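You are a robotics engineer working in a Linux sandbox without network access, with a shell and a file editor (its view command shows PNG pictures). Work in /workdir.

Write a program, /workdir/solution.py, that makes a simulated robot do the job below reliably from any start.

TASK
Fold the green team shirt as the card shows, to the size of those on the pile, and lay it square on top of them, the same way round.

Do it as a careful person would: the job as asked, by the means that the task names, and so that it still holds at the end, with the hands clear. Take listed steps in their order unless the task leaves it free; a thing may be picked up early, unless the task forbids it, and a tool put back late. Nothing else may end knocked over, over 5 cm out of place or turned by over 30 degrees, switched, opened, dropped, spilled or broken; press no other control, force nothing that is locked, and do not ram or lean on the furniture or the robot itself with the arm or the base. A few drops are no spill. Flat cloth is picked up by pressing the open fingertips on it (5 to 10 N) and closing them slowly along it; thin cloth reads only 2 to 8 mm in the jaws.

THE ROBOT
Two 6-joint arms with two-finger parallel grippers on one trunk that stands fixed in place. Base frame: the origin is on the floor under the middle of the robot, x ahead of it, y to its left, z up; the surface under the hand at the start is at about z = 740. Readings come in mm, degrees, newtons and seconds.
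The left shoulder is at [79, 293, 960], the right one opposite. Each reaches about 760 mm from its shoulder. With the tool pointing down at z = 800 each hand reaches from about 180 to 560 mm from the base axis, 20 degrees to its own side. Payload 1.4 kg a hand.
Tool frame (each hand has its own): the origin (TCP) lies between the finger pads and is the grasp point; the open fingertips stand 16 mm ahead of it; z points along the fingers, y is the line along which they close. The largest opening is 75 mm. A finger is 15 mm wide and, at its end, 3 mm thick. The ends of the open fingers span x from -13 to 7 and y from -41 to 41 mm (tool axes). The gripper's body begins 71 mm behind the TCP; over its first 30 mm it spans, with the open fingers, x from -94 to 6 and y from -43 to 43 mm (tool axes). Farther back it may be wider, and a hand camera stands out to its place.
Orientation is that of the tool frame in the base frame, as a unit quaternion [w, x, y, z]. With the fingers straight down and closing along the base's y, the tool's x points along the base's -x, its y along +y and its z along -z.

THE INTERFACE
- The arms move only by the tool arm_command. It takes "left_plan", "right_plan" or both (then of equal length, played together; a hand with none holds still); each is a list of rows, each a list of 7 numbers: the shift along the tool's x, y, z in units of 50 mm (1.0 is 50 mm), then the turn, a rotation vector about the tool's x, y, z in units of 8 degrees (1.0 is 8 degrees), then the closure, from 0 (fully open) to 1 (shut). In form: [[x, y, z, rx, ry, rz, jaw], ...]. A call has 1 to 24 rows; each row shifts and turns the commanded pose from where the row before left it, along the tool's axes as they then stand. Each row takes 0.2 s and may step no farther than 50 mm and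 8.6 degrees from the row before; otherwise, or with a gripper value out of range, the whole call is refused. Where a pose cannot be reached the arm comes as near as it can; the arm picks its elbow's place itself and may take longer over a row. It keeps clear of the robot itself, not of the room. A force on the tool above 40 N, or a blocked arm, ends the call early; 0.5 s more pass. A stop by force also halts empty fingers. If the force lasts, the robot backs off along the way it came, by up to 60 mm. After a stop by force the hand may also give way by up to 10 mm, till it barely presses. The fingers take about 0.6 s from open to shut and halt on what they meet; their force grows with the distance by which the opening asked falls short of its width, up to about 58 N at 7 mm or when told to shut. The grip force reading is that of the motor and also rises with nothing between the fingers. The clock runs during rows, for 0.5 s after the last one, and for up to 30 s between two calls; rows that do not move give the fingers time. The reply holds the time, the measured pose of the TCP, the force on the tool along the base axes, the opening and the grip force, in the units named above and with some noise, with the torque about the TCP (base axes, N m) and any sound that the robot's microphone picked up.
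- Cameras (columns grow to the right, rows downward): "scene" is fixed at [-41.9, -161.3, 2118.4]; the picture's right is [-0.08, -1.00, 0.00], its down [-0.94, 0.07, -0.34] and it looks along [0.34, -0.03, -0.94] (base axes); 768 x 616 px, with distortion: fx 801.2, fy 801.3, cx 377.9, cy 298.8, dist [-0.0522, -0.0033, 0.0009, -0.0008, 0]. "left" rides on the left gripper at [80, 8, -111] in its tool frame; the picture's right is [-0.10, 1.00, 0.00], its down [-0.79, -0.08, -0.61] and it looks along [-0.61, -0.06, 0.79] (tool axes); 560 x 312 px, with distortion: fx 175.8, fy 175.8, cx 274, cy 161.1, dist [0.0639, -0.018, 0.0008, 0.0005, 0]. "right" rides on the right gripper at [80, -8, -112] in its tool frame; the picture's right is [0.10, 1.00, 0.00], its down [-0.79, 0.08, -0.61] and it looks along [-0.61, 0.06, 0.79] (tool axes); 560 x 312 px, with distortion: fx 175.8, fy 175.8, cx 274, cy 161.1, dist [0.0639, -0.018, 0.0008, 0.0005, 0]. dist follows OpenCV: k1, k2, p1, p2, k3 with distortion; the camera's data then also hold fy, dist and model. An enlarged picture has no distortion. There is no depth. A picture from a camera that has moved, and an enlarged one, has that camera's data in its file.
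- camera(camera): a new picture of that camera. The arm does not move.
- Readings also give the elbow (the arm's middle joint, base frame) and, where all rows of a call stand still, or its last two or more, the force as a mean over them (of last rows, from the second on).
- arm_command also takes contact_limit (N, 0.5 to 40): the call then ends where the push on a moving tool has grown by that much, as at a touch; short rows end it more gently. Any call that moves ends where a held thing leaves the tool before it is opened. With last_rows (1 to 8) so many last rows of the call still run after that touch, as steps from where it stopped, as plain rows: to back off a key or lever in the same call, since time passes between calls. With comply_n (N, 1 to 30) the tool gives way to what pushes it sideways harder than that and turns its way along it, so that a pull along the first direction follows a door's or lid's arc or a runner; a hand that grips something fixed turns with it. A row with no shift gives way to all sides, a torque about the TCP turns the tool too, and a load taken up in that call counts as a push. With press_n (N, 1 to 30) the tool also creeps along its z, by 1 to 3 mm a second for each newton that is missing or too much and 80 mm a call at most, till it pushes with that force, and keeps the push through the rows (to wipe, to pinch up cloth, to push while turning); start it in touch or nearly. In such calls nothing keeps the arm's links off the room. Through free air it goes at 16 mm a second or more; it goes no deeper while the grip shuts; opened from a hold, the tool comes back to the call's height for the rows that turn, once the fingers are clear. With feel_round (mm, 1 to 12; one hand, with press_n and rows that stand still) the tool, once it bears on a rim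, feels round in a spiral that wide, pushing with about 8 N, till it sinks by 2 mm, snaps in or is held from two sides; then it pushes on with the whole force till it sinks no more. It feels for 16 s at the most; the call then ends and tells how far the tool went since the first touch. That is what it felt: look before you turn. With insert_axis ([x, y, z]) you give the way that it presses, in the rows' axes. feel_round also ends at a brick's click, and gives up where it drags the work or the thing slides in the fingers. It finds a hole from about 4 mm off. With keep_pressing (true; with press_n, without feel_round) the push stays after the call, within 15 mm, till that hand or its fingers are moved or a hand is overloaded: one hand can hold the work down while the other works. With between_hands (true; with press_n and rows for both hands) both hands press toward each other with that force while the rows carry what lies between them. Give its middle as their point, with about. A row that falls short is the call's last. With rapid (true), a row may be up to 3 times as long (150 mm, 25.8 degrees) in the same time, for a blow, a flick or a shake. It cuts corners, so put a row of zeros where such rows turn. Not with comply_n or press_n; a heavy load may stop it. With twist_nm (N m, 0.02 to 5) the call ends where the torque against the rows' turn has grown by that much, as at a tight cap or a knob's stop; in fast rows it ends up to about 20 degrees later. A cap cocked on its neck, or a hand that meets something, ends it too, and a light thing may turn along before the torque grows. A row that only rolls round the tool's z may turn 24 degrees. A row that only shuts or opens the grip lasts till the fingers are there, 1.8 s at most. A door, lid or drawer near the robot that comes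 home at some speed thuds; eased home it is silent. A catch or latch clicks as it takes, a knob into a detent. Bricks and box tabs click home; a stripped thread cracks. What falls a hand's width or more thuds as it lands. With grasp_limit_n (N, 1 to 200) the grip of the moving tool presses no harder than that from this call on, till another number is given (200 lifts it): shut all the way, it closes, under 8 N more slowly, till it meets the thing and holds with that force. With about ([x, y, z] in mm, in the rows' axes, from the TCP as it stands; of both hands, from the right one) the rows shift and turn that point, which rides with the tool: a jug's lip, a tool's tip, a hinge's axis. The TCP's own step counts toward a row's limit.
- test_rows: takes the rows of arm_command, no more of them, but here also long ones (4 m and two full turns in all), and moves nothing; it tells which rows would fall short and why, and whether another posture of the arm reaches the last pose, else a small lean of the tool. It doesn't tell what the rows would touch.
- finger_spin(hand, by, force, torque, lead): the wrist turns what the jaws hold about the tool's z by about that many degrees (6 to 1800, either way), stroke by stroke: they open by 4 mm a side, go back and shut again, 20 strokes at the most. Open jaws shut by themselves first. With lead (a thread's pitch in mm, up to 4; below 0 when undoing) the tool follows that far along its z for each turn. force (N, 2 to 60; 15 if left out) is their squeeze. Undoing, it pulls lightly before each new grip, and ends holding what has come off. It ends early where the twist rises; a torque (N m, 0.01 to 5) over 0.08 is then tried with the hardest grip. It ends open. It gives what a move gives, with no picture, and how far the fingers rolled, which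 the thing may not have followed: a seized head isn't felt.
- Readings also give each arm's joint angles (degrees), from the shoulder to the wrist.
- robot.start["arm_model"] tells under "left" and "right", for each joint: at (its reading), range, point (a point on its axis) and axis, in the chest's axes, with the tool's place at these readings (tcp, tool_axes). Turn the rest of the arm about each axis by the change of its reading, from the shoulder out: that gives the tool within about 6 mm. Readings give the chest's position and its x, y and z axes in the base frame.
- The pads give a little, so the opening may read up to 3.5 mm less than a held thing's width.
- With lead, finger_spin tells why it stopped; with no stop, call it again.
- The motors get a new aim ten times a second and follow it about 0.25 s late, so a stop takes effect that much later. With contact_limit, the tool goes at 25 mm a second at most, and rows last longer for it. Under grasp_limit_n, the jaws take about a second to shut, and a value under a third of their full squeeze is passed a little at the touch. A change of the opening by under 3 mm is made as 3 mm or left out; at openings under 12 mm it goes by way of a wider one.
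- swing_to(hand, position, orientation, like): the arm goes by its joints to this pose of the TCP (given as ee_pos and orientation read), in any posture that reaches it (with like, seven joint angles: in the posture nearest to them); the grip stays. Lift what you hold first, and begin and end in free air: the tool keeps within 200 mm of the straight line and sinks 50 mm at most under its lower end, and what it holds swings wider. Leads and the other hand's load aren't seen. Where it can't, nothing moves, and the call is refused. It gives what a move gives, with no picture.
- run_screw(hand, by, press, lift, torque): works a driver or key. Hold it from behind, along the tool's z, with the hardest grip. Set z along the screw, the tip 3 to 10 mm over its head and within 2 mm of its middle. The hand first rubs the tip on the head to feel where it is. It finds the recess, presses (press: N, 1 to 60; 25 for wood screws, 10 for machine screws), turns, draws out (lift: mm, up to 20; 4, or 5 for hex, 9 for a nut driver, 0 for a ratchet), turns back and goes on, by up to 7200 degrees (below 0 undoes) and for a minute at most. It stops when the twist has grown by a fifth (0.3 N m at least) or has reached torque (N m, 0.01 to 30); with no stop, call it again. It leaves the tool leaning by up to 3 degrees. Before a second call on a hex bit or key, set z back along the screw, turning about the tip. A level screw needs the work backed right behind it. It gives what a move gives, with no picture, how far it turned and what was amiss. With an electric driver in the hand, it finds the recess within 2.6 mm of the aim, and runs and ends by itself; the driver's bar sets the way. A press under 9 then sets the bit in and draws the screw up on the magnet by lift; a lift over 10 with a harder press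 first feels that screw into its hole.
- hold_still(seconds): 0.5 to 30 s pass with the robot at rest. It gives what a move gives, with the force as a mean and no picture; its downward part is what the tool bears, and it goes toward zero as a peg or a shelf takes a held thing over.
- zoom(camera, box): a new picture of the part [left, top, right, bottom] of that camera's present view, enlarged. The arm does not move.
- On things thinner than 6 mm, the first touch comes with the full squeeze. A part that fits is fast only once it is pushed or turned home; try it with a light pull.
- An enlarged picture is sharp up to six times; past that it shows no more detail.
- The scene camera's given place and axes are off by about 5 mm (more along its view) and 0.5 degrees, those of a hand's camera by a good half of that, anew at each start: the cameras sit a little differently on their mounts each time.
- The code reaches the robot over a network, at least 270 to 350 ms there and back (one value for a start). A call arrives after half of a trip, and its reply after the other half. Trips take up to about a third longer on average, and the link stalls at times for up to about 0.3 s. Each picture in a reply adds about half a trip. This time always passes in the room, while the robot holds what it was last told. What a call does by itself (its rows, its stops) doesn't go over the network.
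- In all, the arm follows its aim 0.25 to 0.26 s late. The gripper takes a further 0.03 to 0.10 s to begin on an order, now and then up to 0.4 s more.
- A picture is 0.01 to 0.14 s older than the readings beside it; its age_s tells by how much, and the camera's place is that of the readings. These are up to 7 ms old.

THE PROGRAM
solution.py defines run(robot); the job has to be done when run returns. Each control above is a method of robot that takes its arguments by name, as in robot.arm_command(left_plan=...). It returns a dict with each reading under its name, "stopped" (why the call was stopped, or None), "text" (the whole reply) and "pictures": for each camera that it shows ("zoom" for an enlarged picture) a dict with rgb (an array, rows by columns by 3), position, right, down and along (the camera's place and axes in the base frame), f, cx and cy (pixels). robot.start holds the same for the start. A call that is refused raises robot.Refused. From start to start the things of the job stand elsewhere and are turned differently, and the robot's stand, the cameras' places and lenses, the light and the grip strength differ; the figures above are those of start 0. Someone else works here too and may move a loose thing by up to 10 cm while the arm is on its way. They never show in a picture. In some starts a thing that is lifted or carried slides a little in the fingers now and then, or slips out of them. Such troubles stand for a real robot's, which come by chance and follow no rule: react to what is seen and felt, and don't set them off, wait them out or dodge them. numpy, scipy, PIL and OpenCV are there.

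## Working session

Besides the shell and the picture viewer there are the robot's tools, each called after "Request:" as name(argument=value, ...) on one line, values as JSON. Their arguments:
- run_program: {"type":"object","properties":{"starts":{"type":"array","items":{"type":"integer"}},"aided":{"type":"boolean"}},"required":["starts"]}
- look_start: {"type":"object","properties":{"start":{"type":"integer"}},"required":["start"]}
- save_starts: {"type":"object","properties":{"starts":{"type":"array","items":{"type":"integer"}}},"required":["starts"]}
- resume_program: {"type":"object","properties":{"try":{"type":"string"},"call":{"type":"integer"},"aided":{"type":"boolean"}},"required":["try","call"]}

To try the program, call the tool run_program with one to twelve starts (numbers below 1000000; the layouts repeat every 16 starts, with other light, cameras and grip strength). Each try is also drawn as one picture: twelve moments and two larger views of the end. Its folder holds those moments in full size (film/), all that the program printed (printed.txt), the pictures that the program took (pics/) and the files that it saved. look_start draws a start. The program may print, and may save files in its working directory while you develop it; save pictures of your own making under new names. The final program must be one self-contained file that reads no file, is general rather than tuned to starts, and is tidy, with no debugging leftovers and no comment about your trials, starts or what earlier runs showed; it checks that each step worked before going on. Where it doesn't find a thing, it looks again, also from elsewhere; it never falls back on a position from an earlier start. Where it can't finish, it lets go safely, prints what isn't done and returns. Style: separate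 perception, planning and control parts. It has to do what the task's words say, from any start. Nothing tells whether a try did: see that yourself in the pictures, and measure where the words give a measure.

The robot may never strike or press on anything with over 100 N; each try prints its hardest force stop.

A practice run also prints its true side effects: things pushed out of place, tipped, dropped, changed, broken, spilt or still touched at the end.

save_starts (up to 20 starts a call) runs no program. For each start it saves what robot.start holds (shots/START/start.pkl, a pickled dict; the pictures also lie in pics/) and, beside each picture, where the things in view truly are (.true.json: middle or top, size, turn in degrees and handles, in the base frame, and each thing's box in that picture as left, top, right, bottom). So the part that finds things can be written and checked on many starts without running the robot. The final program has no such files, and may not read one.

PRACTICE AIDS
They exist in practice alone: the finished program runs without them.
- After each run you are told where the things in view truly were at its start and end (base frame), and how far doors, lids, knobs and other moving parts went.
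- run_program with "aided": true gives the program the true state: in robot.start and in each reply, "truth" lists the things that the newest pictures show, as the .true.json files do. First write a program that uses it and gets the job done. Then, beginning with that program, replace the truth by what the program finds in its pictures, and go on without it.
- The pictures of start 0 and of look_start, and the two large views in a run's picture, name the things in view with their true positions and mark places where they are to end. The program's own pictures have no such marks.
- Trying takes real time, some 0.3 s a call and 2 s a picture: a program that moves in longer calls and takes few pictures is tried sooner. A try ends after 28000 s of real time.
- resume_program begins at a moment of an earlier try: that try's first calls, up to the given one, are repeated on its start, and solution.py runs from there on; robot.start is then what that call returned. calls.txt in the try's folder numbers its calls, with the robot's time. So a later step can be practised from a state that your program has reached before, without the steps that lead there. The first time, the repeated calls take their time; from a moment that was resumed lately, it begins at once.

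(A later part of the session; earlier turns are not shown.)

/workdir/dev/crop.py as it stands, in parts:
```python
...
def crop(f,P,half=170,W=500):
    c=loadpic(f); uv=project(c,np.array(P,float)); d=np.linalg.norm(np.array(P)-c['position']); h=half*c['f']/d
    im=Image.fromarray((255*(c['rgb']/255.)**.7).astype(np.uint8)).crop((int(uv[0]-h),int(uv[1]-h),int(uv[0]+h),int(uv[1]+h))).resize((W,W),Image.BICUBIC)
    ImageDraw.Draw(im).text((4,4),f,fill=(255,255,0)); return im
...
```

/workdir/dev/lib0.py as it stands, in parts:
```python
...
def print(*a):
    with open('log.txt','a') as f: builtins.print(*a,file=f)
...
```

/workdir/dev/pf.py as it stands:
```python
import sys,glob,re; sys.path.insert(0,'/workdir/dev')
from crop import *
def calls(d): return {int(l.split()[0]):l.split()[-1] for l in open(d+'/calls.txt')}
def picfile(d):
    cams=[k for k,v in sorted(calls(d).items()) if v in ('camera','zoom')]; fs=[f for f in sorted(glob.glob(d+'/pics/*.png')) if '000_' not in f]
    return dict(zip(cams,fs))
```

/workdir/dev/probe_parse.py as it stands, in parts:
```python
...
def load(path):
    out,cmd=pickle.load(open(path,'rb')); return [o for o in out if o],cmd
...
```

```bash
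cd /workdir; cat src/e_job.py
```

```text
# ----------------------------------------------------------------- the job

SURVEY = [                  # x, y, z, yaw, lean, roll of the left hand; mirrored
    (310, 240, 990, -15, -12, 0), (400, 150, 890, 25, 5, -15), (470, 150, 880, -80, 18, 12),
    (330, 170, 900, -85, -10, 0), (300, 230, 970, -45, 25, -14), (390, 260, 985, 10, 12, 18),
    (320, 140, 875, -10, -15, 10), (300, 300, 1000, 25, -20, 0),
]
PARK = {hand: Pose(np.array([300.0, 480.0 * s, 980.0]), orient((20 * s, 10, 0)), OPEN)
        for hand, s in SIDE.items()}
PILE_PRINT = np.array([-34.0, 1.0])           # the disc from a piled shirt's middle
TRIES = 3


class Job:
    def __init__(self, robot):
        self.body = Body(robot)
        self.arms = self.body.arms
        self.pile = None

    # Looking

    def look(self, *names):
        """New views, with the pile left out of what counts as the shirt."""
        return self.without_pile(self.body.look(*names))

    def without_pile(self, views):
        corners = CORNERS * (FOLDED[:2] / 2 + 22)
        for view in views:
            view.hide([self.pile.at(u, v, z) for u, v in corners for z in (5, TABLE - self.pile.origin[2])])
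        return views

    def look_from(self, spots, scene=True, gap=OPEN):
        """Send hands to a point each, at about the given angles, and look."""
        goals = {}
        for hand, (point, wish) in spots.items():
            angles, = steer(self.arms[hand], point, wish, [(10, 3), (6, 6), (8, 4)])
            goals[hand] = placed(point, orient(angles), gap)
        self.body.go(goals)
        return self.body.look(*goals, *["scene"] * scene)

    def find_pile(self, views):
        """Take the pile's place from the print on its top shirt, if that shows."""
        near, radius = (self.pile.origin, 170) if self.pile else ((400, 0), 900)
        top = self.pile.origin[2] if self.pile else TABLE + 3 * FOLDED[2]
        mark = locate_print(views, top, near, radius)
        if mark:
            top = TABLE + FOLDED[2] * max(round((mark.origin[2] - TABLE) / FOLDED[2]), 1)
            mark = locate_print(views, top, near, radius, doubt=0.5)
        if mark:
            self.pile = mark.moved(*-PILE_PRINT)
        return mark is not None

    def survey(self):
        """Find the spread shirt and the pile, and the errors of arms and cameras."""
        for attempt in range(TRIES):
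            views = []
            for x, y, z, yaw, lean, roll in SURVEY:
                views += self.look_from({hand: (np.array([x + 15 * attempt, y * s, z - 16]), (yaw * s, lean, roll * s))
                                         for hand, s in SIDE.items()}, scene=False)
            self.body.go(PARK)
            views += self.body.look("scene", *SIDE)
            self.pile = None
            if not self.find_pile(views):
                continue
            rough, _ = search(cloth_map(self.without_pile(views), RIM), spread_outline(),
                              np.arange(-180, 180, 6), (300, 0), 450)
            shirt = fit_outline(views, rough, spread_outline, calibrate=True,
                                gates=(35, 28, 22, 17, 13, 10, 7, 5, 4, 4)).frame
            self.find_pile(views)
            if max(mismatch([view], shirt, spread_outline(), RIM)[0] for view in views[:-3]) < 25:
                return shirt
        raise GiveUp("I did not find the spread shirt and the pile")

    def refind(self, views, frame, shape, size=(), leeway=(), height=RIM, turn=15, radius=120):
        """Fit an outline anew near where it was last known to lie."""
        rough, _ = search(cloth_map(views, height), shape(size),
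                          frame.yaw + np.arange(-turn, turn + 1, 3), frame.origin, radius)
        return fit_outline(views, rough, shape, size, leeway, height)

    def find_spread(self, shirt):
        views = self.look_from({hand: (shirt.at(110, 150 * s, 230), (shirt.yaw - 20 * s, -5, 0))
                                for hand, s in SIDE.items()})
        return self.refind(self.without_pile(views), shirt, spread_outline).frame

    # Steps

    def bring_within_reach(self, shirt):
        for _ in range(TRIES):
            shift = choose_shift(self.arms, shirt)
            if not shift.any():
                break
            arm, path = plan_slide(self.arms, shirt, shift)
            self.stroke(arm, path, 6)
            shirt = self.find_spread(shirt.moved(*shift))
        return shirt

    def stroke(self, arm, path, force):
        """Press the fingertips on the cloth and draw them along a path."""
        first, last = path[0], shifted(path[-1], 4 * UP)
        above = shifted(first, 70 * UP)
        self.body.go({arm.hand: above, OTHER[arm.hand]: PARK[OTHER[arm.hand]]})
        down = [pressed(arm, pose, force) for pose in path]
        self.body.play({arm.hand: line(above, first, 4) + line(first, down[0], 2) + down + down[-1:]
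                        + line(down[-1], last, 2) + line(last, shifted(last, 70 * UP), 3)})

    def flip(self, plan):
        """Pinch part of the shirt, turn it over and let it go."""
        hand = plan.grip.arm.hand
        self.body.go({OTHER[hand]: PARK[OTHER[hand]]})
        self.body.hover([plan.grip])
        if not self.body.pinch([plan.grip], TUNE.force):
            raise GiveUp("the fingers took no cloth")
        self.body.play({hand: line(self.body.aim(hand), plan.carry[0], 2) + plan.carry[1:] + plan.release})

    def fold_sides(self, shirt):
        for side in (1, -1):
            self.flip(best_plan(plan_sleeve, self.arms, shirt, side))
        return self.find_strip(shirt)

    def find_strip(self, shirt):
        views = self.look_from({hand: (shirt.at(130, 140 * s, 215), (shirt.yaw - 25 * s, -5, 0))
                                for hand, s in SIDE.items()})
        views += self.look_from({hand: (shirt.at(70, 135 * s, 140), (shirt.yaw - 90 * s, 22, 0))
                                 for hand, s in SIDE.items()}, scene=False)
        return fit_outline(self.without_pile(views), shirt, strip_outline, [FOLDED[1]] * 2, [30] * 2,
                           TABLE + 9, (30, 22, 15, 10, 7, 6))

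    def take_hem(self, strip):
        across = {hand: side * (strip.size[0] / 2 - TUNE.inset) for hand, side in SIDE.items()}
        for lean in (19, 22, 25, 28, 32):
            grips = plan_hem_grips(self.arms, strip.frame, across, lean)
            if self.body.reaches({hand: [shifted(pose, -8 * SIDE[hand] * strip.frame.v)
                                         for pose in (g.pose(75), g.pose(28), g.pose(), g.pose(8, 0))]
                                  for hand, g in grips.items()}):
                break
        self.body.hover(grips.values())
        if not self.body.pinch(grips.values(), TUNE.hforce):
            raise GiveUp("the fingers did not take the hem")
        return grips

    def fold_hem(self, strip):
        grips = self.take_hem(strip)
        frame = strip.frame
        middle = frame.uv((grips["left"].point + grips["right"].point) / 2)[1]
        lifted = (265 - frame.origin[0]) / frame.u[0]
        share = np.linspace(0, 1, 12)
        self.body.play(plan_hem_path(grips, frame, HEM_BITE + (lifted - HEM_BITE) * share,
                                     middle, 8 + (TUNE.H - 8) * share))
        views = self.look("scene", *SIDE)
        drawn = frame.moved(lifted + 552 - TUNE.H - 481)
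        top = fit_outline(views, drawn, lambda _: collar_outline(strip.size), height=TABLE + 5,
                          gates=(35, 25, 18, 12, 8, 6)).frame
        end, aside = frame.uv(top.at(TUNE.uend - HEM_BITE, 0))
        fold, hang = frame.uv(top.at(498 - FOLDED[0] + 10, 0))[0], FOLDED[0] - HEM_BITE - 10
        angle = np.linspace(0, np.pi / 2, 13)
        u = np.r_[lifted, (lifted + fold) / 2, fold + (end - fold) * np.sin(angle), end + 15 + TUNE.hsweep]
        z = np.r_[TUNE.H, (TUNE.H + hang) / 2, TUNE.hz1 + (hang - TUNE.hz1) * np.cos(angle), TUNE.hz1]
        paths = plan_hem_path(grips, frame, u, np.linspace(middle, aside + TUNE.aside, len(u)), z)
        self.body.play({hand: path[:-1] for hand, path in paths.items()})
        D.snap(self, "hem laid", top, top.at(400, 0), 170)
        for hand, (*_, last, swept) in paths.items():
            swept, opened = shifted(swept, gap=30.0), shifted(last, 15 * frame.u, 30.0)
            paths[hand] = (line(last, opened, 2) + [opened] + line(opened, swept, 3)
                           + line(swept, shifted(swept, 50 * UP - 30 * frame.u), 2))
        self.body.play(paths)
        D.snap(self, "hem free", top, top.at(400, 0), 170)
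        return self.find_packet(top.moved(498 - FOLDED[0] / 2), FOLDED[:2], 9)

    def find_packet(self, guess, size, turn):
        x, y, _ = guess.origin
        views = self.look_from({hand: (np.array([x - 40, y + 135 * s, TABLE + 190]), (-55 * s, 0, 0))
                                for hand, s in SIDE.items()})
        return self.refind(self.without_pile(views), guess, packet_outline, size, (15, 15), TABLE + 13, turn, 90)

    def check_pile(self):
        """Look at the pile from close by."""
        views = []
        for u, v, z, yaw in ((-40, 70, 170, -35), (-20, -30, 130, 25)):
            point = self.pile.at(u, v, z)
            point[0] = max(point[0], 300)
            views += self.look_from({"right": (point, (bearing(point - BASE["right"]) + yaw, -28, 0))}, scene=not views)
        if not self.find_pile(views):
            raise GiveUp("I lost sight of the pile")

    def turn_packet(self, packet, sense):
        goal = choose_turning_place(self.arms["right"], packet.frame, self.pile, sense)
        for _ in range(TRIES):
            paths = {arm: plan_spin(arm, packet.frame, goal) for arm in self.arms.values()}
            arm = max(paths, key=lambda a: min(room(a, paths[a] + [shifted(paths[a][0], 70 * UP)]), ROOM) - SIDE[a.hand] / 2)
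            self.stroke(arm, paths[arm], TUNE.spinforce)
            packet = self.find_packet(goal, packet.size, 36)
            if (abs(wrap(packet.frame.yaw - goal.yaw)) < 30
                    and clamp_room(self.arms["right"], packet.frame, packet.size[0], sense) > 3):
                return packet
        raise GiveUp("the packet did not turn round")

    def choose_sense(self):
        arm = self.arms["right"]
        return max((1, -1), key=lambda sense: sense + plan_lay(
            arm, np.array([330.0, -100.0, 985.0]), 40, self.pile, FOLDED[0], sense)[2])

    def lay_on_pile(self, packet, sense):
        arm, length = self.arms["right"], packet.size[0]
        self.body.go({"left": PARK["left"]})
        self.check_pile()
        grip = plan_clamp(arm, packet.frame, length, sense)
        self.body.go({"right": shifted(grip.pose(130), 60 * packet.frame.u)})
        self.body.hover([grip])
        if not self.body.pinch([grip], TUNE.cforce):
            raise GiveUp("the fingers did not take the packet")
        D.snap(self, "clamped", packet.frame, packet.frame.at(-50, 0), 150, "right")
        lift = plan_lift(grip, packet.frame, length, sense)
        start = lift[-1].position + lift[-1].axes @ blades(lift[-1].axes)
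        self.body.play({"right": line(self.body.aim("right"), lift[0], 2) + lift[1:]})
        D.snap(self, "hanging", Frame(start, packet.frame.yaw + 180), start - 90 * UP, 170)
        carry, lay, _ = plan_lay(arm, start, packet.frame.yaw + 180, self.pile, length, sense)
        self.body.play({"right": carry})
        D.snap(self, "carried", self.pile, self.pile.at(140, 0, 130), 170)
        self.body.play({"right": lay[:9]})
        D.snap(self, "half", self.pile, self.pile.at(40, 0, 50), 170, "right")
        self.body.play({"right": lay[9:]})
        D.snap(self, "laid", self.pile, self.pile.at(0, 0, 20), 170, "right")
        self.release()

    def laid_print(self, views):
        return locate_print(views, self.pile.origin[2] + 30, self.pile.origin, 150, 6)

    def release(self):
        arm, end = self.arms["right"], self.body.aim("right")
        across = end.axes[:, 1] * np.sign(end.axes[:, 1] @ self.pile.u)
        opened = shifted(end, 12 * across, 25.0)
        away = 25 * np.cross(across, np.cross(UP, across)) - 10 * self.pile.u
        for share in (1, 0.7, 0.5, 0.3, 0):
            out = shifted(opened, share * away)
            if room(arm, [out]) > 2:
                break
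        up = shifted(out, 70 * UP + 15 * self.pile.u)
        while inverse("right", up.position, up.axes)[1] < 8:
            up = shifted(up, -4 * heading(bearing(up.position - BASE["right"])))
        self.body.play({"right": line(end, opened, 2) + [opened] + line(opened, out, 3) + line(out, up, 3)})

    def find_laid(self):
        """The frame of the shirt that now lies on the pile, from its print."""
        views = []
        for u, v, z, yaw in ((-90, 0, 160, 0), (-60, -30, 150, 30), (-60, 70, 170, -35)):
            point = self.pile.at(u, v, z)
            point[0] = max(point[0], 290)
            views += self.look_from({"right": (point, (bearing(point - BASE["right"]) + yaw, -15, 0))},
                                    scene=not views)
            mark = self.laid_print(views[:1] + views[2:]) and self.laid_print(views)
            if mark:
                D.snap(self, "seen", self.pile, self.pile.at(0, 0, 20), 170)
                return mark.moved(*-PILE_PRINT)
        raise GiveUp("the chest print does not show on top of the pile")

    def nudge(self, laid, goal, sense):
        """Lay the flat of the fingers on the shirt and shift it till it lies at goal."""
        arm = self.arms["right"]
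        point = laid.at(TUNE.padu, 0, TUNE.padz - 30)
        wanted = np.r_[(goal.at(TUNE.padu, 0) - point)[:2], wrap(goal.yaw - laid.yaw)]
        angles, = steer(arm, point, clamp_angles(laid.yaw + wanted[2] / 2, sense), [(3, 8), (1, 0), (4, 18)], blades)

        def pad(move, force=TUNE.padforce):
            pose = placed(point + np.r_[move[:2], 0], orient(angles + [move[2], 0, 0]), TUNE.padgap, blades)
            return pressed(arm, pose, force, blades)

        def reached():
            pose = self.body.pose("right")
            return np.r_[(pose.position + pose.axes @ blades(pose.axes))[:2], bearing(pose.axes[:, 1])]

        aim = gone = np.zeros(3)
        above = shifted(pad(aim, 0), 60 * UP)
        self.body.go({"right": above})
        self.body.play({"right": line(above, pad(aim, 0), 4) + line(pad(aim, 0), pad(aim), 2)})
        origin = reached()
        for _ in range(5):
            aim = aim + wanted - gone
            self.body.play({"right": line(self.body.aim("right"), pad(aim), 3)})
            gone = reached() - origin
            gone[2] = wrap(gone[2])
            log("    nudge", wanted, aim, gone)
            if np.all(abs(wanted - gone) < [2.5, 2.5, 1.5]):
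                break
        free = pad(gone, 0)
        self.body.play({"right": line(self.body.aim("right"), pad(gone), 2) + line(pad(gone), free, 2)
                        + line(free, shifted(free, 60 * UP), 3)})

    def square_up(self, sense):
        for attempt in range(TUNE.nudges + 1):
            laid = self.find_laid()
            if attempt == TUNE.nudges or attempt and np.all(abs(np.r_[self.pile.uv(laid.origin), wrap(laid.yaw - self.pile.yaw)]) < [6, 6, 3]):
                break
            self.nudge(laid, self.pile, sense)
        self.body.go({"right": Pose(np.array([330.0, 0.0, 1000.0]), orient((30, 10, 0)), OPEN)})
        D.snap(self, "end", self.pile, self.pile.at(0, 0, 0), 170)

    def do(self):
        shirt = self.bring_within_reach(self.survey())
        packet = self.fold_hem(self.fold_sides(shirt))
        sense = self.choose_sense()
        self.lay_on_pile(self.turn_packet(packet, sense), sense)
        self.square_up(sense)


def run(robot):
    job = Job(robot)
    try:
        job.do()
    except (GiveUp, Stopped) as trouble:
        print("Not done:", trouble)
        job.body.let_go(SIDE)
```

```bash
cd /workdir; cat src/b_perception.py
```

```text
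# -------------------------------------------------------------- perception

HALF_SHIRT = [(0, 182), (294, 181), (281, 217), (378, 280), (418, 220),
              (452, 158), (486, 73), (498, 57), (486, 31), (481, 0)]
RIM = TABLE + 4                               # the height of the spread shirt's rim
DISC_AREA = 520.0
MAP_CELL = 8.0
MAP_X, MAP_Y = np.meshgrid(np.arange(0, 1000, MAP_CELL),
                           np.arange(-900, 900, MAP_CELL), indexing="ij")


def mirrored(half):
    """A closed outline from its left half, given from hem to collar."""
    return np.array(list(half) + [(u, -v) for u, v in half[::-1] if v], float)


def spread_outline(_size=()):
    return mirrored(HALF_SHIRT)


def strip_outline(size):
    """The shirt with its sides in; size is its width at hem and shoulders."""
    hem, shoulder = np.divide(size, 2)
    top = np.interp(shoulder, [73, 158], [486, 452])
    return mirrored([(0, hem), (280, (hem + 2 * shoulder) / 3), (top, shoulder)] + HALF_SHIRT[6:])


def collar_outline(size):
    """The top end of that strip, which stays on the table as the hem rises."""
    outline = strip_outline(size)[1:-1]
    outline[[0, -1], 0] = 385
    return outline


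def packet_outline(size):
    """The folded shirt about its middle; size is its length and width."""
    u, v = np.divide(size, 2)
    return mirrored([(-u, v - 10), (10 - u, v), (u - 15, v), (u, v - 15)])


def sample(image, pixels):
    x, y = np.nan_to_num(pixels, nan=-9).astype(np.float32).reshape(-1, 2).T
    return cv2.remap(image, x[None], y[None], cv2.INTER_LINEAR).reshape(pixels.shape[:-1])


class SceneCamera:
    """The fixed camera; error is a shift and a turn of its given place."""

    spread = np.array([6, 6, 8, 0.5, 0.5, 0.5], float)

    def __init__(self):
        self.error = np.zeros(6)

    def stance(self, position, axes):
        return position, axes

    def place(self, stance, error):
        return stance[0] + error[:3], turned(error[3:]) @ stance[1]


class HandCamera:
    """A camera on a gripper; it shares the errors of its arm."""

    spread = Arm.spread

    def __init__(self, arm, tool, picture):
        self.arm, self.error = arm, arm.error
        self.offset = tool[1].T @ (np.asarray(picture["position"]) - tool[0])
        self.axes = tool[1].T @ picture_axes(picture)

    def stance(self, position, axes):
        tool = axes @ self.axes.T
        return inverse(self.arm.hand, position - tool @ self.offset, tool)[0]

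    def place(self, stance, error):
        position, axes = self.arm.pose(stance, error)
        return position + axes @ (self.offset + error[9:]), axes @ self.axes


def picture_axes(picture):
    return np.column_stack([picture[k] for k in ("right", "down", "along")])


class View:
    """One picture: which pixels are cloth or table, and where the two meet."""

    def __init__(self, camera, picture):
        self.camera = camera
        self.stance = camera.stance(np.asarray(picture["position"], float),
                                    picture_axes(picture))
        self.lens = np.array([[picture["f"], 0, picture["cx"]],
                              [0, picture.get("fy", picture["f"]), picture["cy"]],
                              [0, 0, 1]], float)
        self.dist = np.array(picture.get("dist", np.zeros(5)), float)
        self.rgb = cv2.GaussianBlur(picture["rgb"].astype(np.float32), (0, 0), 0.7)
        red, green, blue = cv2.split(self.rgb)
        self.greenness = (green - (red + blue) / 2) / (red + green + blue + 10)
        self.pale = np.minimum(np.minimum(red, green), blue)
        self.cloth = (self.greenness > 0.11) & (green > 1.15 * red)
        self.table = (self.greenness < 0.045) & (self.pale > 90)
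        self.rim, self.beyond_rim = self._find_rim()

    def _find_rim(self):
        """Rays to the cloth's rim against the table, and to a pixel outside."""
        mask = self.cloth.astype(np.uint8)
        contours = cv2.findContours(mask, cv2.RETR_LIST, cv2.CHAIN_APPROX_NONE)[0]
        contours = [c[::3, 0] for c in contours if len(c) > 60]
        if not contours:
            return np.zeros((0, 3)), np.zeros((0, 3))
        pixels = np.concatenate(contours).astype(np.float32)
        soft = cv2.GaussianBlur(mask.astype(np.float32), (0, 0), 1.5)
        normal = -stacked(*[sample(cv2.Sobel(soft, -1, *d), pixels) for d in ((1, 0), (0, 1))])
        normal /= norm(normal)[:, None] + 1e-9
        inside, outside, farther = (sample(self.pale, pixels + k * normal) for k in (-3, 4, 12))
        bright = np.maximum(1.8 * inside + 15, 75)
        lit, shaded = outside > bright, (farther > bright) & (outside > inside)
        keep = (lit | shaded) & (sample(self.greenness, pixels + 4 * normal) < 0.05)
        profile = stacked(*[sample(self.pale, pixels + k * normal)
                            for k in np.arange(-2, 3.1, 0.5)])
        share = np.clip((profile - inside[:, None]) / (outside - inside + 1e-6)[:, None], 0, 1)
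        pixels = (pixels + normal * np.where(lit, 3.25 - 0.5 * share.sum(1), 0.5)[:, None])[keep]
        return self.rays(pixels), self.rays(pixels + normal[keep])

    def rays(self, pixels):
        if len(pixels) == 0:
            return np.zeros((0, 3))
        flat = cv2.undistortPoints(np.asarray(pixels, float)[:, None], self.lens, self.dist)
        return stacked(*flat[:, 0].T, 1)

    def place(self, error=None):
        return self.camera.place(self.stance, self.camera.error if error is None else error)

    def land(self, rays, height, error=None):
        """Where these rays meet a level plane."""
        origin, axes = self.place(error)
        way = rays @ axes.T
        return origin + way * ((height - origin[2]) / np.minimum(way[:, 2:], -1e-3))

    def pixels(self, points):
        origin, axes = self.place()
        local = (points - origin) @ axes
        flat = local[..., :2] / np.where(local[..., 2:] > 1, local[..., 2:], np.nan)
        r2 = dot(flat, flat)
        r2 = np.where(r2 < 3.6, r2, np.nan)
        flat = flat * (1 + self.dist[0] * r2 + self.dist[1] * r2 ** 2)[..., None]
        return flat * np.diag(self.lens)[:2] + self.lens[:2, 2]

    def hide(self, corners):
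        """Leave out whatever shows within the solid that has these corners."""
        corners = np.asarray(corners, float)
        between = np.linspace(corners[:, None], corners[None], 9).reshape(-1, 3)
        pixels = self.pixels(between)
        pixels = pixels[np.isfinite(pixels).all(1)]
        if len(pixels) < 3:
            return
        mask = np.zeros(self.cloth.shape, np.uint8)
        cv2.fillConvexPoly(mask, cv2.convexHull(pixels.astype(np.int32)), 1)
        self.cloth, self.table = self.cloth & (mask == 0), self.table & (mask == 0)
        if len(self.rim):
            origin, axes = self.place()
            keep = sample(mask, self.pixels(origin + 100 * self.rim @ axes.T)) == 0
            self.rim, self.beyond_rim = self.rim[keep], self.beyond_rim[keep]

    def from_above(self, image, points):
        x, y = cv2.split(np.nan_to_num(self.pixels(points), nan=-9).astype(np.float32))
        return cv2.remap(image, x, y, cv2.INTER_LINEAR)


def cloth_map(views, height):
    """A map of the table: 1 where cloth shows, -1 where the bare top does."""
    grid = stacked(MAP_X, MAP_Y, height)
    votes = [view.from_above(view.cloth.astype(np.float32) - view.table, grid) for view in views]
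    return np.clip(np.sum(votes, 0), -1, 1)


def search(seen, outline, yaws, near, radius):
    """The place near a point at which an outline best matches the map.

    Returns its frame and a score, which is 1 for a full and perfect view.
    """
    half = int(norm(outline).max() / MAP_CELL) + 5
    allowed = np.hypot(MAP_X - near[0], MAP_Y - near[1]) <= radius
    best = (None, -np.inf)
    for yaw in yaws:
        corners = Frame((0, 0), yaw).at(*outline.T)[:, [1, 0]] / MAP_CELL + half
        inside = np.zeros((2 * half + 1,) * 2, np.uint8)
        cv2.fillPoly(inside, [np.round(corners * 16).astype(np.int32)], 1, shift=4)
        band = cv2.dilate(inside, np.ones((7, 7), np.uint8)) - inside
        kernel = (inside / inside.sum() - band / band.sum()).astype(np.float32) / 2
        score = cv2.filter2D(seen, -1, kernel, borderType=cv2.BORDER_CONSTANT)
        cell = np.unravel_index(np.where(allowed, score, -9).argmax(), score.shape)
        if score[cell] > best[1]:
            best = Frame((MAP_X[cell], MAP_Y[cell]), yaw), float(score[cell])
    return best


def outline_sides(outline):
    """The start, the span and the outward normal of each side."""
    span = np.roll(outline, -1, 0) - outline
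    return outline, span, stacked(-span[:, 1], span[:, 0]) / (norm(span)[:, None] + 1e-9)


def match_rim(view, frame, outline, height, gate, error=None):
    """Pair rim points with the outline's sides.

    Returns which points, their sides, their noise, and how far outside they
    seem because a thick edge, seen aslant, hides the table behind it.
    """
    points = frame.uv(view.land(view.rim, height, error))
    outward = frame.uv(view.land(view.beyond_rim, height, error)) - points
    start, span, normal = outline_sides(outline)
    origin = view.place(error)[0]
    slant = (points - frame.uv(origin)) @ normal.T / (origin[2] - height)
    blur = (height - RIM) * np.maximum(slant, -0.3 * slant)
    bulge = (height - RIM) * (np.hypot(1, slant) - 1 + 0.5 * np.maximum(slant, 0))
    offset = points[:, None] - start - bulge[..., None] * normal
    share = np.clip(dot(offset, span) / (dot(span, span) + 1e-9), 0, 1)
    distance = norm(offset - share[..., None] * span)
    step = outward @ normal.T
    distance[step < 0.45 * norm(outward)[:, None]] = np.inf
    pairs = np.arange(len(points)), distance.argmin(1)
    pixel = step[pairs]
    index = np.flatnonzero((distance[pairs] < gate * np.clip(pixel, 1, 2.5)) & (pixel < 7))
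    noise = norm(stacked(pixel, 1.5, blur[pairs]))
    return index, pairs[1][index], noise[index], bulge[pairs][index]


Fit = namedtuple("Fit", "frame size doubt support")


def fit_outline(views, frame, shape, size=(), leeway=(), height=RIM,
                gates=(20, 14, 9, 6, 4, 4), calibrate=False):
    """Lay an outline, shape(size), on the rims that the views show.

    leeway says how far each size may differ from the given one. With
    calibrate, the cameras' errors are found too. The result also holds the
    doubt that is left in x, y and yaw, and the rim points on each side.
    """
    cameras = list(dict.fromkeys(v.camera for v in views)) if calibrate else []
    own = 3 + len(size)
    ends = np.cumsum([own] + [len(c.error) for c in cameras])
    slot = {c: slice(a, b) for c, a, b in zip(cameras, ends, ends[1:])}
    x = np.concatenate([frame.origin[:2], [frame.yaw], size] + [c.error for c in cameras])
    expected = np.concatenate([x[:own], np.zeros(len(x) - own)])
    spread = np.concatenate([[40, 40, 12], leeway] + [c.spread for c in cameras])

    def error(view, x):
        return x[slot[view.camera]] if calibrate else None

    def misfit(points, sides, x):
        start, _, normal = outline_sides(shape(x[3:own]))
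        return dot(Frame(x, x[2]).uv(points) - start[sides], normal[sides])

    for gate in gates:
        stiffness = np.diag(spread ** -2.0)
        pull = (expected - x) / spread ** 2
        outline = shape(x[3:own])
        support = np.zeros(len(outline), int)
        for view in (v for v in views if len(v.rim)):
            index, sides, noise, bulge = match_rim(view, Frame(x, x[2]), outline, height, gate, error(view, x))
            if len(index) < 8:
                continue
            support += np.bincount(sides, minlength=len(outline))
            points = view.land(view.rim[index], height, error(view, x))
            now = misfit(points, sides, x)
            slope = np.zeros((len(index), len(x)))
            for k, nudged in enumerate(x + 0.01 * np.eye(len(x))):
                if k < own:
                    slope[:, k] = (misfit(points, sides, nudged) - now) / 0.01
                elif slot[view.camera].start <= k < slot[view.camera].stop:
                    moved = view.land(view.rim[index], height, error(view, nudged))
                    slope[:, k] = (misfit(moved, sides, x) - now) / 0.01
            now -= bulge
            weight = min(1, 30 / len(index)) / noise ** 2 / (1 + (now / noise / gate * 3) ** 2)
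            stiffness += slope.T @ (slope * weight[:, None])
            pull -= slope.T @ (now * weight)
        x = x + np.linalg.solve(stiffness, pull)
    for camera in cameras:
        camera.error[:] = x[slot[camera]]
    doubt = np.sqrt(np.diag(np.linalg.inv(stiffness)))[:3]
    return Fit(Frame(x, x[2]), x[3:own], doubt, support)


def see_print(view, height):
    """The chest prints in a view, taken to lie level at about this height.

    Each is a frame at the print's disc, with u pointing away from its line of
    text, and the size of a pixel there.
    """
    red, green, blue = cv2.split(view.rgb)
    yellow = (blue < 0.55 * green) & (red > 0.92 * green) & (red > 70)
    _, _, stats, middles = cv2.connectedComponentsWithStats(yellow.astype(np.uint8))
    found = []
    for area, middle in zip(stats[1:, cv2.CC_STAT_AREA], middles[1:]):
        disc, right, below = view.land(view.rays(middle + np.eye(3, 2, -1)), height)
        pixel = np.sqrt(norm(np.cross(right - disc, below - disc)))
        if area < 12 or not 0.45 < area * pixel ** 2 / DISC_AREA < 1.8:
            continue
        ring = disc + np.array([[16], [26]])[..., None] * heading(np.arange(0, 360, 10))
        if view.from_above(view.greenness, ring)[1].mean() < 0.1:
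            continue
        white, ground = np.median(view.from_above(view.pale, ring), 1)
        yaws = np.arange(0, 360, 2.0)
        reach, along = np.arange(-54, -17, 2.0), np.r_[-56:-19:2, 20:57:2]
        grid = (disc + reach[:, None, None, None] * heading(yaws)[:, None]
                + along[:, None] * heading(yaws + 90)[:, None])
        ink = view.from_above(view.pale, grid.reshape(len(reach), -1, 3))
        ink = ink.reshape(len(reach), len(yaws), 2, -1).mean(-1) - ground
        line = (ink[7:12].mean(0) - np.maximum(ink[:3].mean(0), ink[-3:].mean(0))).min(-1)
        if white < ground + 30 or line.max() < 0.12 * (white - ground):
            continue
        ink = np.maximum(ink[:, line.argmax()] - 0.3 * line.max(), 1e-3)
        right_end, left_end = reach @ ink / ink.sum(0)
        yaw = yaws[line.argmax()] + np.degrees((right_end - left_end) / 76)
        found.append((Frame(disc, yaw, height), pixel))
    return found


def locate_print(views, height, near, radius, doubt=15.0):
    """The frame of the print near a point, or None if no view shows one.

    Its height is found from the views too; doubt is how far from the given
    height it may be.
    """
    stiffness, pull = np.diag([0, 0, doubt ** -2.0]), UP * height / doubt ** 2
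    facing = np.zeros(3)
    for view in views:
        for frame, pixel in see_print(view, height):
            if norm(frame.uv(near)) < radius:
                way = frame.origin - view.place()[0]
                weight = 1 / (1 + pixel ** 2 + (dot(way, way) / 250 ** 2))
                across = weight * (np.eye(3) - np.outer(way, way) / dot(way, way))
                stiffness, pull = stiffness + across, pull + across @ frame.origin
                facing += weight * frame.u
    if not facing.any():
        return None
    disc = np.linalg.solve(stiffness, pull)
    return Frame(disc, bearing(facing), disc[2])


def mismatch(views, frame, outline, height, slack=12):
    """The areas in cm2 of bare table in an outline, and of cloth around it."""
    low = outline.min(0) - 90
    u, v = np.mgrid[low[0]:outline[:, 0].max() + 50:4, low[1]:outline[:, 1].max() + 90:4]
    inside = np.zeros(u.shape, np.uint8)
    cv2.fillPoly(inside, [np.round((outline - low)[:, ::-1] * 4).astype(np.int32)], 1, shift=4)
    brush = np.ones((slack // 2 + 1,) * 2, np.uint8)
    grid = frame.at(u, v, height - frame.origin[2])
    cloth = sum(view.from_above(view.cloth.astype(np.float32), grid) for view in views)
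    table = sum(view.from_above(view.table.astype(np.float32), grid) for view in views)
    missing = (cv2.erode(inside, brush) > 0) & (table > cloth + 0.5)
    extra = (cv2.dilate(inside, brush) == 0) & (cloth > 0.5) & (table < 0.5)
    _, labels = cv2.connectedComponents((extra | (cv2.dilate(inside, brush) > 0)).astype(np.uint8))
    return 0.16 * missing.sum(), 0.16 * (extra & (labels == labels[inside > 0][0])).sum()
```

```bash
cd /workdir; ls runs | tr '\n' ' '; echo; ls runs/015_start192 runs/015_start192/pics | head -80 | tr '\n' ' '; echo; cat dev/zs.py dev/sim.py dev/ed.py dev/replay.py dev/mock.py; cat runs/015_start192/log.txt | cut -c1-250 | grep -v '^  c[0-9]' | head -60
```

```text
002_start1 003_start15 003_start2 003_start3 004_start0 004_start1 004_start115 004_start131 004_start147 004_start163 004_start19 004_start35 004_start51 004_start67 004_start83 004_start99 005_start111 005_start127 005_start13 005_start143 005_start159 005_start31 005_start4 005_start47 005_start6 005_start63 005_start79 005_start95 006_start13 006_start15 006_start18 006_start2 006_start29 006_start31 006_start34 006_start45 006_start47 007_start11 007_start14 007_start19 007_start25 007_start27 007_start3 007_start30 007_start35 007_start43 007_start51 007_start59 007_start9 008_start13 008_start18 008_start2 008_start20 008_start29 008_start34 008_start36 008_start4 008_start45 008_start50 008_start52 008_start61 009_start13 009_start18 009_start2 009_start20 009_start29 009_start34 009_start36 009_start4 009_start45 009_start50 009_start52 009_start61 010_start16 010_start17 010_start18 010_start19 010_start21 010_start22 010_start23 010_start24 010_start26 010_start28 010_start46 010_start59 011_start16 011_start17 011_start18 011_start19 011_start20 011_start22 011_start24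 011_start25 011_start26 011_start27 011_start28 011_start29 012_start16 013_start17 014_start176 014_start177 014_start179 014_start180 014_start181 014_start182 014_start184 014_start185 014_start186 014_start188 014_start190 014_start191 015_start192 015_start193 015_start194 015_start196 015_start197 015_start199 015_start200 015_start201 015_start202 015_start203 015_start205 015_start206 
runs/015_start192: calls.txt film film.png log.txt pics printed.txt solution.py state.pkl  runs/015_start192/pics: 000_left.json 000_left.png 000_right.json 000_right.png 000_scene.json 000_scene.png 002_left.json 002_left.png 003_right.json 003_right.png 005_left.json 005_left.png 007_right.json 007_right.png 009_left.json 009_left.png 011_right.json 011_right.png 013_left.json 013_left.png 014_right.json 014_right.png 017_left.json 017_left.png 018_right.json 018_right.png 020_left.json 020_left.png 021_right.json 021_right.png 024_left.json 024_left.png 025_right.json 025_right.png 027_left.json 027_left.png 028_right.json 028_right.png 031_scene.json 031_scene.png 032_left.json 032_left.png 033_right.json 033_right.png 050_left.json 050_left.png 051_right.json 051_right.png 052_scene.json 052_scene.png 054_left.json 054_left.png 055_right.json 055_right.png 063_scene.json 063_scene.png 064_left.json 064_left.png 065_right.json 065_right.png 068_zoom.json 068_zoom.png 070_zoom.json 070_zoom.png 073_left.json 073_left.png 074_right.json 074_right.png 075_scene.json 
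"""python zs.py run names(comma) W k... : zoom snaps by name; name:cam for a hand picture just before it"""
import sys; sys.path.insert(0,'/workdir/dev')
from pf import *
run,names,W=sys.argv[1],sys.argv[2].split(','),int(sys.argv[3]); ims=[]
for k in sys.argv[4:]:
    d=f'runs/{run}_start{k}'; L=open(d+'/log.txt').read(); pf=picfile(d); v=(re.findall('VARIANT (.*)',L) or [''])[0]
    for n in names:
        n,_,cam=n.replace('_',' ').partition(':'); n,_,i=n.partition('#'); m=re.findall('snap '+n+r' c(\d+)',L); i=int(i or -1)
        if not m or i>=len(m): ims.append(Image.new('RGB',(W,W))); continue
        c=int(m[i]); f=[f for q,f in pf.items() if q<=c and (cam or 'zoom') in f][-1]; im=Image.open(f).convert('RGB')
        if cam: im=im.crop((110,0,450,312))
        im=Image.fromarray((255*(np.array(im)/255.)**.7).astype(np.uint8)).resize((W,W),Image.BICUBIC); ImageDraw.Draw(im).text((4,4),f'{k} {n} {v}',fill=(255,0,0)); ims.append(im)
sheet(ims,len(names))
"""Kinematic dry run: renders flat outlines for the cameras, checks rows."""
import sys,os,pickle,json,numpy as np,cv2
sys.path.insert(0,'/workdir/dev')
from scipy.spatial.transform import Rotation
from util import truth
os.makedirs('/tmp/dry',exist_ok=True); os.chdir('/tmp/dry')
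def dry(k):
    os.environ['START']=str(k); G={}; exec(open('/workdir/solution.py').read(),G); Frame=G['Frame']; T=truth(k%16)
    S=pickle.load(open(f'/workdir/shots/{k%16}/start.pkl','rb')); t=max(T[1:],key=lambda x:x['centre'][2]); pile=Frame(t['centre'],t['yaw']+90,802); shirt=G['true_frame'](T[0])
    class R:
        class Refused(Exception): pass
        start=S; st=dict(S,stopped=None,text='')
        def arm_command(s,**k):
            for h in ('left','right'):
                if h+'_plan' not in k: continue
                rows=k[h+'_plan']; assert 1<=len(rows)<=24; q=s.st[h+'_orientation']; A=Rotation.from_quat([*q[1:],q[0]]); p=np.array(s.st[h+'_ee_pos'])
                for r in rows:
                    assert np.linalg.norm(r[:3])<=1 and np.linalg.norm(r[3:6])<=1.07 and 0<=r[6]<=1
                    p=p+A.apply(np.array(r[:3])*50); A=A*Rotation.from_rotvec(np.radians(r[3:6])*8)
                    m=G['Arm'](h).margin(p,A.as_matrix())
                    if m<0: G['log']('   !!margin',h,p.round(),round(m))
                q=A.as_quat(); s.st=dict(s.st); s.st[h+'_ee_pos']=p; s.st[h+'_orientation']=[q[3],*q[:3]]; s.st[h+'_opening']=max(3,75*(1-r[6]))
            return s.st
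        def test_rows(s,**k): return {'text':'every row is in reach'}
        def camera(s,camera): return S
        def zoom(s,**k): return S
    Job=G['Job']; Fit=G['Fit']
    def find_pile(s,v): s.pile=pile; return True
    Job.find_pile=find_pile
    G['search']=lambda seen,o,yaws,near,radius:((shirt if radius>400 else Frame(near,np.mean(yaws))),1.)
    G['fit_outline']=lambda v,f,shape,size=(),*a,**k:Fit(f,np.array(size,float),np.ones(3),np.full(len(shape(size)),30))
    G['mismatch']=lambda *a,**k:(0,0); G['locate_print']=lambda *a,**k:Frame(pile.at(-5,3),pile.yaw,830)
    G['log']('==== start',k); G['run'](R())
if os.path.exists('log.txt'): os.remove('log.txt')
for k in sys.argv[1:]: dry(int(k))
A,B,P,C,J=['/workdir/src/'+n for n in ('a_geometry.py','b_perception.py','c_planning.py','d_control.py','e_job.py')]; T='/workdir/dev/tune.py'
def sub(f,a,b):
    s=open(f).read(); assert s.count(a)==1,(f,a,s.count(a)); open(f,'w').write(s.replace(a,b))
def between(f,a,z,b):
    s=open(f).read(); i=s.index(a); k=s.index(z,i) if z else len(s); open(f,'w').write(s[:i]+b+s[k:])
import sys,glob,re,pickle,json,os; sys.path.insert(0,'/workdir/dev')
from pf import *
exec(''.join(open(f).read() for f in sorted(glob.glob('/workdir/src/[a-e]_*.py'))+['/workdir/dev/tune.py']))
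np.set_printoptions(precision=1,suppress=True,linewidth=220)
class Run:
    def __init__(s,d):
        s.d=d; s.L=open(d+'/log.txt').read(); s.pf=picfile(d); st=pickle.load(open(d+'/state.pkl','rb'))
        s.arms={h:Arm(h) for h in SIDE}; s.cams={'scene':SceneCamera()}; s.cams['scene'].error[:]=st['errors']['scene']
        for h in SIDE:
            s.arms[h].error[:]=st['errors'][h]; c=HandCamera.__new__(HandCamera); c.arm=s.arms[h]; c.error=c.arm.error; c.offset,c.axes=st['mounts'][h]; s.cams[h]=c
        s.pile=st['pile'] and Frame(st['pile'][0],st['pile'][1],st['pile'][0][2])
    def steps(s,name):
        out=[]
        for m in re.finditer(name+r' c(\d+)-(\d+).*?-> (.*)',s.L):
            g=re.search(r'x (-?\d+), y (-?\d+), turned (-?[\d.]+)',m.group(3))
            out.append((int(m.group(1)),int(m.group(2)),g and Frame([float(g.group(1)),float(g.group(2))],float(g.group(3))),m.group(3)))
        return out
    def files(s,a,b): return [f for n,f in s.pf.items() if a<n<=b]
    def views(s,a,b,hide=True):
        V=[]
        for f in s.files(a,b):
            n=f[:-4].split('_')[-1]; v=View(s.cams['scene' if n=='zoom' else n],loadpic(f[:-4])); v.file=f; V.append(v)
        if hide: j=Job.__new__(Job); j.pile=s.pile; j.without_pile(V)
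        return V
def topview(v,F,z,hu=170,hv=170,res=.8,u0=0):
    U,V=np.meshgrid(np.arange(u0+hu,u0-hu,-res),np.arange(hv,-hv,-res),indexing='ij')
    im=v.from_above(v.rgb,F.at(U,V,z-F.origin[2])); im=(255*(np.clip(im,0,255)/255.)**.7).astype(np.uint8)
    px=lambda uv:np.c_[(hv-uv[:,1])/res,(u0+hu-uv[:,0])/res]
    return np.ascontiguousarray(im),px
import sys,pickle,json,runpy,numpy as np
class M:
    def __init__(s,k):
        s.start=pickle.load(open(f'/workdir/shots/{k}/start.pkl','rb')); s.start['truth']=json.load(open(f'/workdir/shots/{k}/pics/000_scene.true.json'))['things']; s.rows=0
    def arm_command(s,**k):
        for h in ('left_plan','right_plan'):
            if h in k:
                assert 1<=len(k[h])<=24
                for r in k[h]: assert np.linalg.norm(r[:3])<=1 and np.linalg.norm(r[3:6])<=1.07 and 0<=r[6]<=1
        return s.start
    def camera(s,**k): return s.start
    def test_rows(s,**k): return {'text':'every row is in reach'}
    def zoom(s,**k): return s.start
for k in sys.argv[1:]:
    print('start',k); runpy.run_path('/workdir/solution.py')['run'](M(k))
VARIANT (0, 1.4, 4)
find_pile c28-28 cpu 0.2 -> True
    pile x 345, y -316, turned -10.3 z 782 | true x 334, y -324, turned -13.0
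   fit 19 views; from x 232, y 76, turned 0.0 -> x 235, y 60, turned 0.1 size [] doubt [5.  4.4 0.4] support [473  69  76  80  85 137  21  32  53  53  43  24 144 112 123 193  77 652 512]
find_pile c28-28 cpu 0.2 -> True
    pile x 333, y -325, turned -13.2 z 803 | true x 334, y -324, turned -13.0
survey c0-28 cpu 1.5 -> x 235, y 60, turned 0.1 z 740
    true own [[6,-179,2],[3,186,3],[389,281,3],[393,-268,3],[488,7,2]] top 7 corners [[3,186,3],[6,-179,2],[393,-268,3],[389,281,3],[488,7,2]] top 7
    errors [ 0.2  0.3 -0.4  1.9 -2.   0.1  7.2 -0.9  1.7  5.3  2.7 -7.6] [ 0.8 -0.2 -0.4  0.7 -1.6  4.7  0.2 -9.1 -2.9  2.4  0.3 -5.6] [-4.2  6.  -0.3  0.1  0.5  0.3]
flip c28-33 cpu 0.1 -> None
flip c33-38 cpu 0.1 -> None
   fit 5 views; from x 235, y 60, turned 0.1 -> x 239, y 61, turned -0.8 size [207.9 201.9] doubt [0.5 0.5 0.1] support [231 128   1   0   2   1   4   2   3   4 124 235 132]
find_strip c38-45 cpu 0.1 -> x 239, y 61, turned -0.8 size [207.9 201.9] doubt [0.5 0.5 0.1] support [231 128   1   0   2   1   4   2   3   4 124 235 132]
    true own [[13,-93,11],[8,92,6],[381,-25,19],[387,50,19],[481,9,2]] top 27 corners [[4,107,15],[6,-99,7],[468,-101,11],[474,105,4],[481,9,2]] top 27
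   test left hand would fall short: row 1, 2, 3 (row 1: the arm would meet the other arm; short by 9.0 mm and 0.0 degrees; another posture of the arm reaches the last pose) right
   test every row is in reach
take_hem c45-49 cpu 0.1 -> {'left': <<run_path>.Grip object at 0x7f3484dc91d0>, 'right': <<run_path>.Grip o
   fit 3 views; from x 66, y 64, turned -0.8 -> x 62, y 53, turned -0.3 size [] doubt [0.4 3.6 0.5] support [34  8  7 12 16 16  9  6  7 35  0]
  snap hem laid c55 own [[421,-80,47],[432,99,41],[390,-27,16],[397,49,16],[490,7,2]] top 60 corners [[259,109,10],[264,-96,16],[476,-104,11],[484,102,6],[490,7,2]] top 60
  snap hem free c57 own [[482,-71,25],[475,97,35],[390,-27,16],[397,49,16],[490,7,2]] top 46 corners [[259,108,10],[264,-96,15],[496,-92,16],[490,110,26],[490,7,2]] top 46
   fit 3 views; from x 432, y 60, turned 5.7 -> x 431, y 52, turned 0.0 size [227.5 211.4] doubt [0.7 0.6 0.4] support [ 4 41  2 56 11 79  6 77]
find_packet c57-61 cpu 0.1 -> x 431, y 52, turned 0.0 size [227.5 211.4] doubt [0.7 0.6 0.4] support [ 4 41  2 56 11 79  6 77]
    true own [[112,-73,25],[106,95,35],[21,-28,16],[28,48,16],[121,5,2]] top 46 corners [[-110,107,10],[-106,-97,15],[126,-94,16],[121,109,26],[121,5,2]] top 46
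choose_sense c61-61 cpu 0.1 -> 1
   fit 3 views; from x 368, y 4, turned -149.4 -> x 365, y -2, turned -152.6 size [231.6 211.7] doubt [0.7 0.7 0.5] support [ 3 53  2 51 11 53  4 64]
find_packet c64-68 cpu 0.1 -> x 365, y -2, turned -152.6 size [231.6 211.7] doubt [0.7 0.7 0.5] support [ 3 53  2 51 11 53  4 64]
    true own [[102,-78,23],[89,84,31],[3,-42,14],[15,39,15],[104,1,2]] top 43 corners [[116,-94,12],[103,101,24],[-128,95,14],[-113,-106,20],[104,1,2]] top 43
   fit 3 views; from x 368, y -12, turned -131.4 -> x 363, y -9, turned -133.9 size [233.3 214.3] doubt [0.7 0.7 0.5] support [ 3 58  2 53  8 56  7 71]
find_packet c70-74 cpu 0.1 -> x 363, y -9, turned -133.9 size [233.3 214.3] doubt [0.7 0.7 0.5] support [ 3 58  2 53  8 56  7 71]
    true own [[103,-77,22],[89,87,31],[4,-41,14],[13,42,12],[105,3,2]] top 45 corners [[116,-96,12],[103,104,23],[-130,96,13],[-114,-106,20],[105,3,2]] top 45
find_pile c80-80 cpu 0.1 -> True
    pile x 332, y -326, turned -13.1 z 803 | true x 334, y -324, turned -13.0
check_pile c75-80 cpu 0.1 -> None
    pile x 332, y -326, turned -13.1 z 803 | true x 334, y -324, turned -13.0
  snap clamped c85 own [[98,-76,23],[84,87,31],[-1,-40,14],[9,41,11],[101,3,2]] top 45 corners [[111,-94,13],[99,105,24],[-109,85,17],[-106,-88,7],[101,3,2]] top 45
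  snap hanging c87 own [[-6,98,34],[-35,-87,55],[11,22,127],[-13,-43,124],[33,-24,24]] top 267 corners [[-41,92,47],[-49,-102,61],[27,-92,242],[42,89,135],[33,-24,24]] top 267
  snap carried c89 own [[126,99,27],[126,-80,43],[146,28,120],[130,-39,115],[173,-13,16]] top 260 corners [[111,-99,50],[176,-87,238],[172,95,131],[90,92,40],[173,-13,16]] top 260
  snap half c92 own [[121,94,-13],[119,-79,-13],[99,23,20],[90,-49,15],[152,-24,-55]] top 145 corners [[29,-99,102],[152,-90,-34],[128,118,8],[43,105,80],[152,-24,-55]] top 145
  snap laid c95 own [[107,119,20],[82,-88,6],[28,18,12],[27,-53,5],[121,-34,0]] top 48 corners [[-93,-99,13],[121,-94,-2],[107,119,20],[-81,101,22],[121,-34,0]] top 48
  snap seen c100 own [[107,120,20],[83,-89,6],[28,18,11],[28,-53,5],[122,-33,0]] top 48 corners [[-111,-89,23],[122,-94,-3],[107,120,20],[-91,102,26],[122,-33,0]] top 48
find_laid c96-100 cpu 0.1 -> x 349, y -350, turned -23.4 z 831
    print at [ 22.  -20.1] -10.3 true [[-112,-91,24],[121,-96,-3],[106,118,21],[-92,100,27],[121,-36,1]] top 49 [[106,118,21],[82,-91,7],[27,16,12],[27,-55,6],[121,-36,1]] top 49
    nudge [-16.3  26.3  10.3] [-16.3  26.3  10.3] [-14.6  24.   10.1]
  snap seen c108 own [[101,139,-5],[80,-86,4],[16,29,10],[22,-44,5],[110,-11,1]] top 44 corners [[-121,-89,24],[78,-111,0],[101,139,-5],[-107,106,18],[110,-11,1]] top 44
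find_laid c104-108 cpu 0.1 -> x 336, y -332, turned -16.7 z 830
    print at [ 4.6 -5. ] -3.6 true [[-123,-91,25],[76,-113,1],[100,137,-5],[-108,104,19],[109,-13,2]] top 45 [[100,137,-5],[79,-89,5],[15,27,11],[21,-46,6],[109,-13,2]] top 45
    nudge [-3.2  6.5  3.6] [-3.2  6.5  3.6] [-1.6  3.8  3.3]
    nudge [-3.2  6.5  3.6] [-4.7  9.3  3.8] [-2.4  6.5  3.5]
  snap seen c117 own [[100,140,-6],[82,-87,5],[15,31,9],[21,-44,4],[110,-6,1]] top 43 corners [[-122,-89,23],[78,-111,0],[100,140,-6],[-108,106,17],[110,-6,1]] top 43
find_laid c113-117 cpu 0.1 -> x 335, y -330, turned -16.1 z 830
    print at [ 3.  -3.5] -2.9 true [[-124,-91,24],[76,-113,0],[100,138,-6],[-109,104,18],[109,-8,2]] top 44 [[100,138,-6],[81,-89,6],[14,29,10],[20,-46,5],[109,-8,2]] top 44
  snap end c119 own [[100,140,-6],[82,-87,5],[15,31,9],[21,-44,4],[110,-6,1]] top 43 corners [[-122,-89,23],[78,-111,0],[100,140,-6],[-108,106,17],[110,-6,1]] top 43
```

```bash
cd /workdir; python dev/zs.py 015 hem_free 380 192 193 194 196 197 199 200 201 202 203 205 206; python - <<'E'
from PIL import Image
im=Image.open('/tmp/a.png'); print(im.size)
W=380
ims=[im.crop((0,i*W,W,(i+1)*W)) for i in range(12)] if im.size[0]==W else None
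if ims:
    o=Image.new('RGB',(4*W,3*W))
    for i,x in enumerate(ims): o.paste(x,((i%4)*W,(i//4)*W))
    o.save('/tmp/a.png')
E
python -c "
import json
t=json.load(open('/workdir/shots/0/pics/000_scene.true.json'))
for x in t['things']: print({k:v for k,v in x.items() if k not in ('box',)})
" | cut -c1-900; ls runs/010_start16 runs/011_start16; grep -n "def plan_corner" -A14 runs/011_start16/solution.py
```

```text
(380, 4560)
{'name': 'green team shirt', 'centre': [499.0, 65.0, 742.0], 'corners': [[238.0, 246.0, 743.0], [241.0, -119.0, 742.0], [628.0, -208.0, 743.0], [624.0, 341.0, 743.0]], 'top_z': 747.0, 'own_corners': [[241.0, -119.0, 742.0], [238.0, 246.0, 743.0], [624.0, 341.0, 743.0], [628.0, -208.0, 743.0]], 'lies_open': 1.0, 'neck': [723.0, 67.0, 742.0]}
{'name': 'folded team shirt', 'centre': [334.0, -324.0, 792.0], 'size': [215.0, 244.0, 21.0], 'yaw': -103.0, 'tilt': 0, 'foot_top_z': [781.0, 802.0]}
{'name': 'folded team shirt', 'centre': [335.0, -340.0, 771.0], 'size': [215.0, 244.0, 21.0], 'yaw': -101.0, 'tilt': 0, 'foot_top_z': [759.0, 783.0]}
{'name': 'folded team shirt', 'centre': [342.0, -333.0, 750.0], 'size': [215.0, 244.0, 21.0], 'yaw': -104.0, 'tilt': 0, 'foot_top_z': [738.0, 762.0]}
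runs/010_start16:
calls.txt
film
film.png
log.txt
pics
printed.txt
solution.py
state.pkl

runs/011_start16:
calls.txt
film
film.png
log.txt
pics
printed.txt
solution.py
state.pkl
705:def plan_corner(arm, shirt, side):
706-    """Turn a corner of the hem in."""
707-    v = 182 - TUNE.cg
708-    return plan_flip(arm, shirt, side, (TUNE.cu, v), (TUNE.cu + TUNE.cdu, FOLDED[1] - v - TUNE.cover, 14), TUNE.cg + 20,
709-                     (shirt.yaw, -10, 0), [(5, 3), (5, 3), (8, 2)], TUNE.crise, TUNE.csweep, 9)
710-
711-
712-def best_plan(planner, arms, shirt, side):
713-    """The plan for the arm on that side, or for the other if it has more room."""
714-    near, far = (planner(arms[hand], shirt, side) for hand in list(SIDE)[::side])
715-    return near if near.room >= min(far.room, ROOM - 2) else far
716-
717-
718-HEM_BITE = 32.0
719-
```

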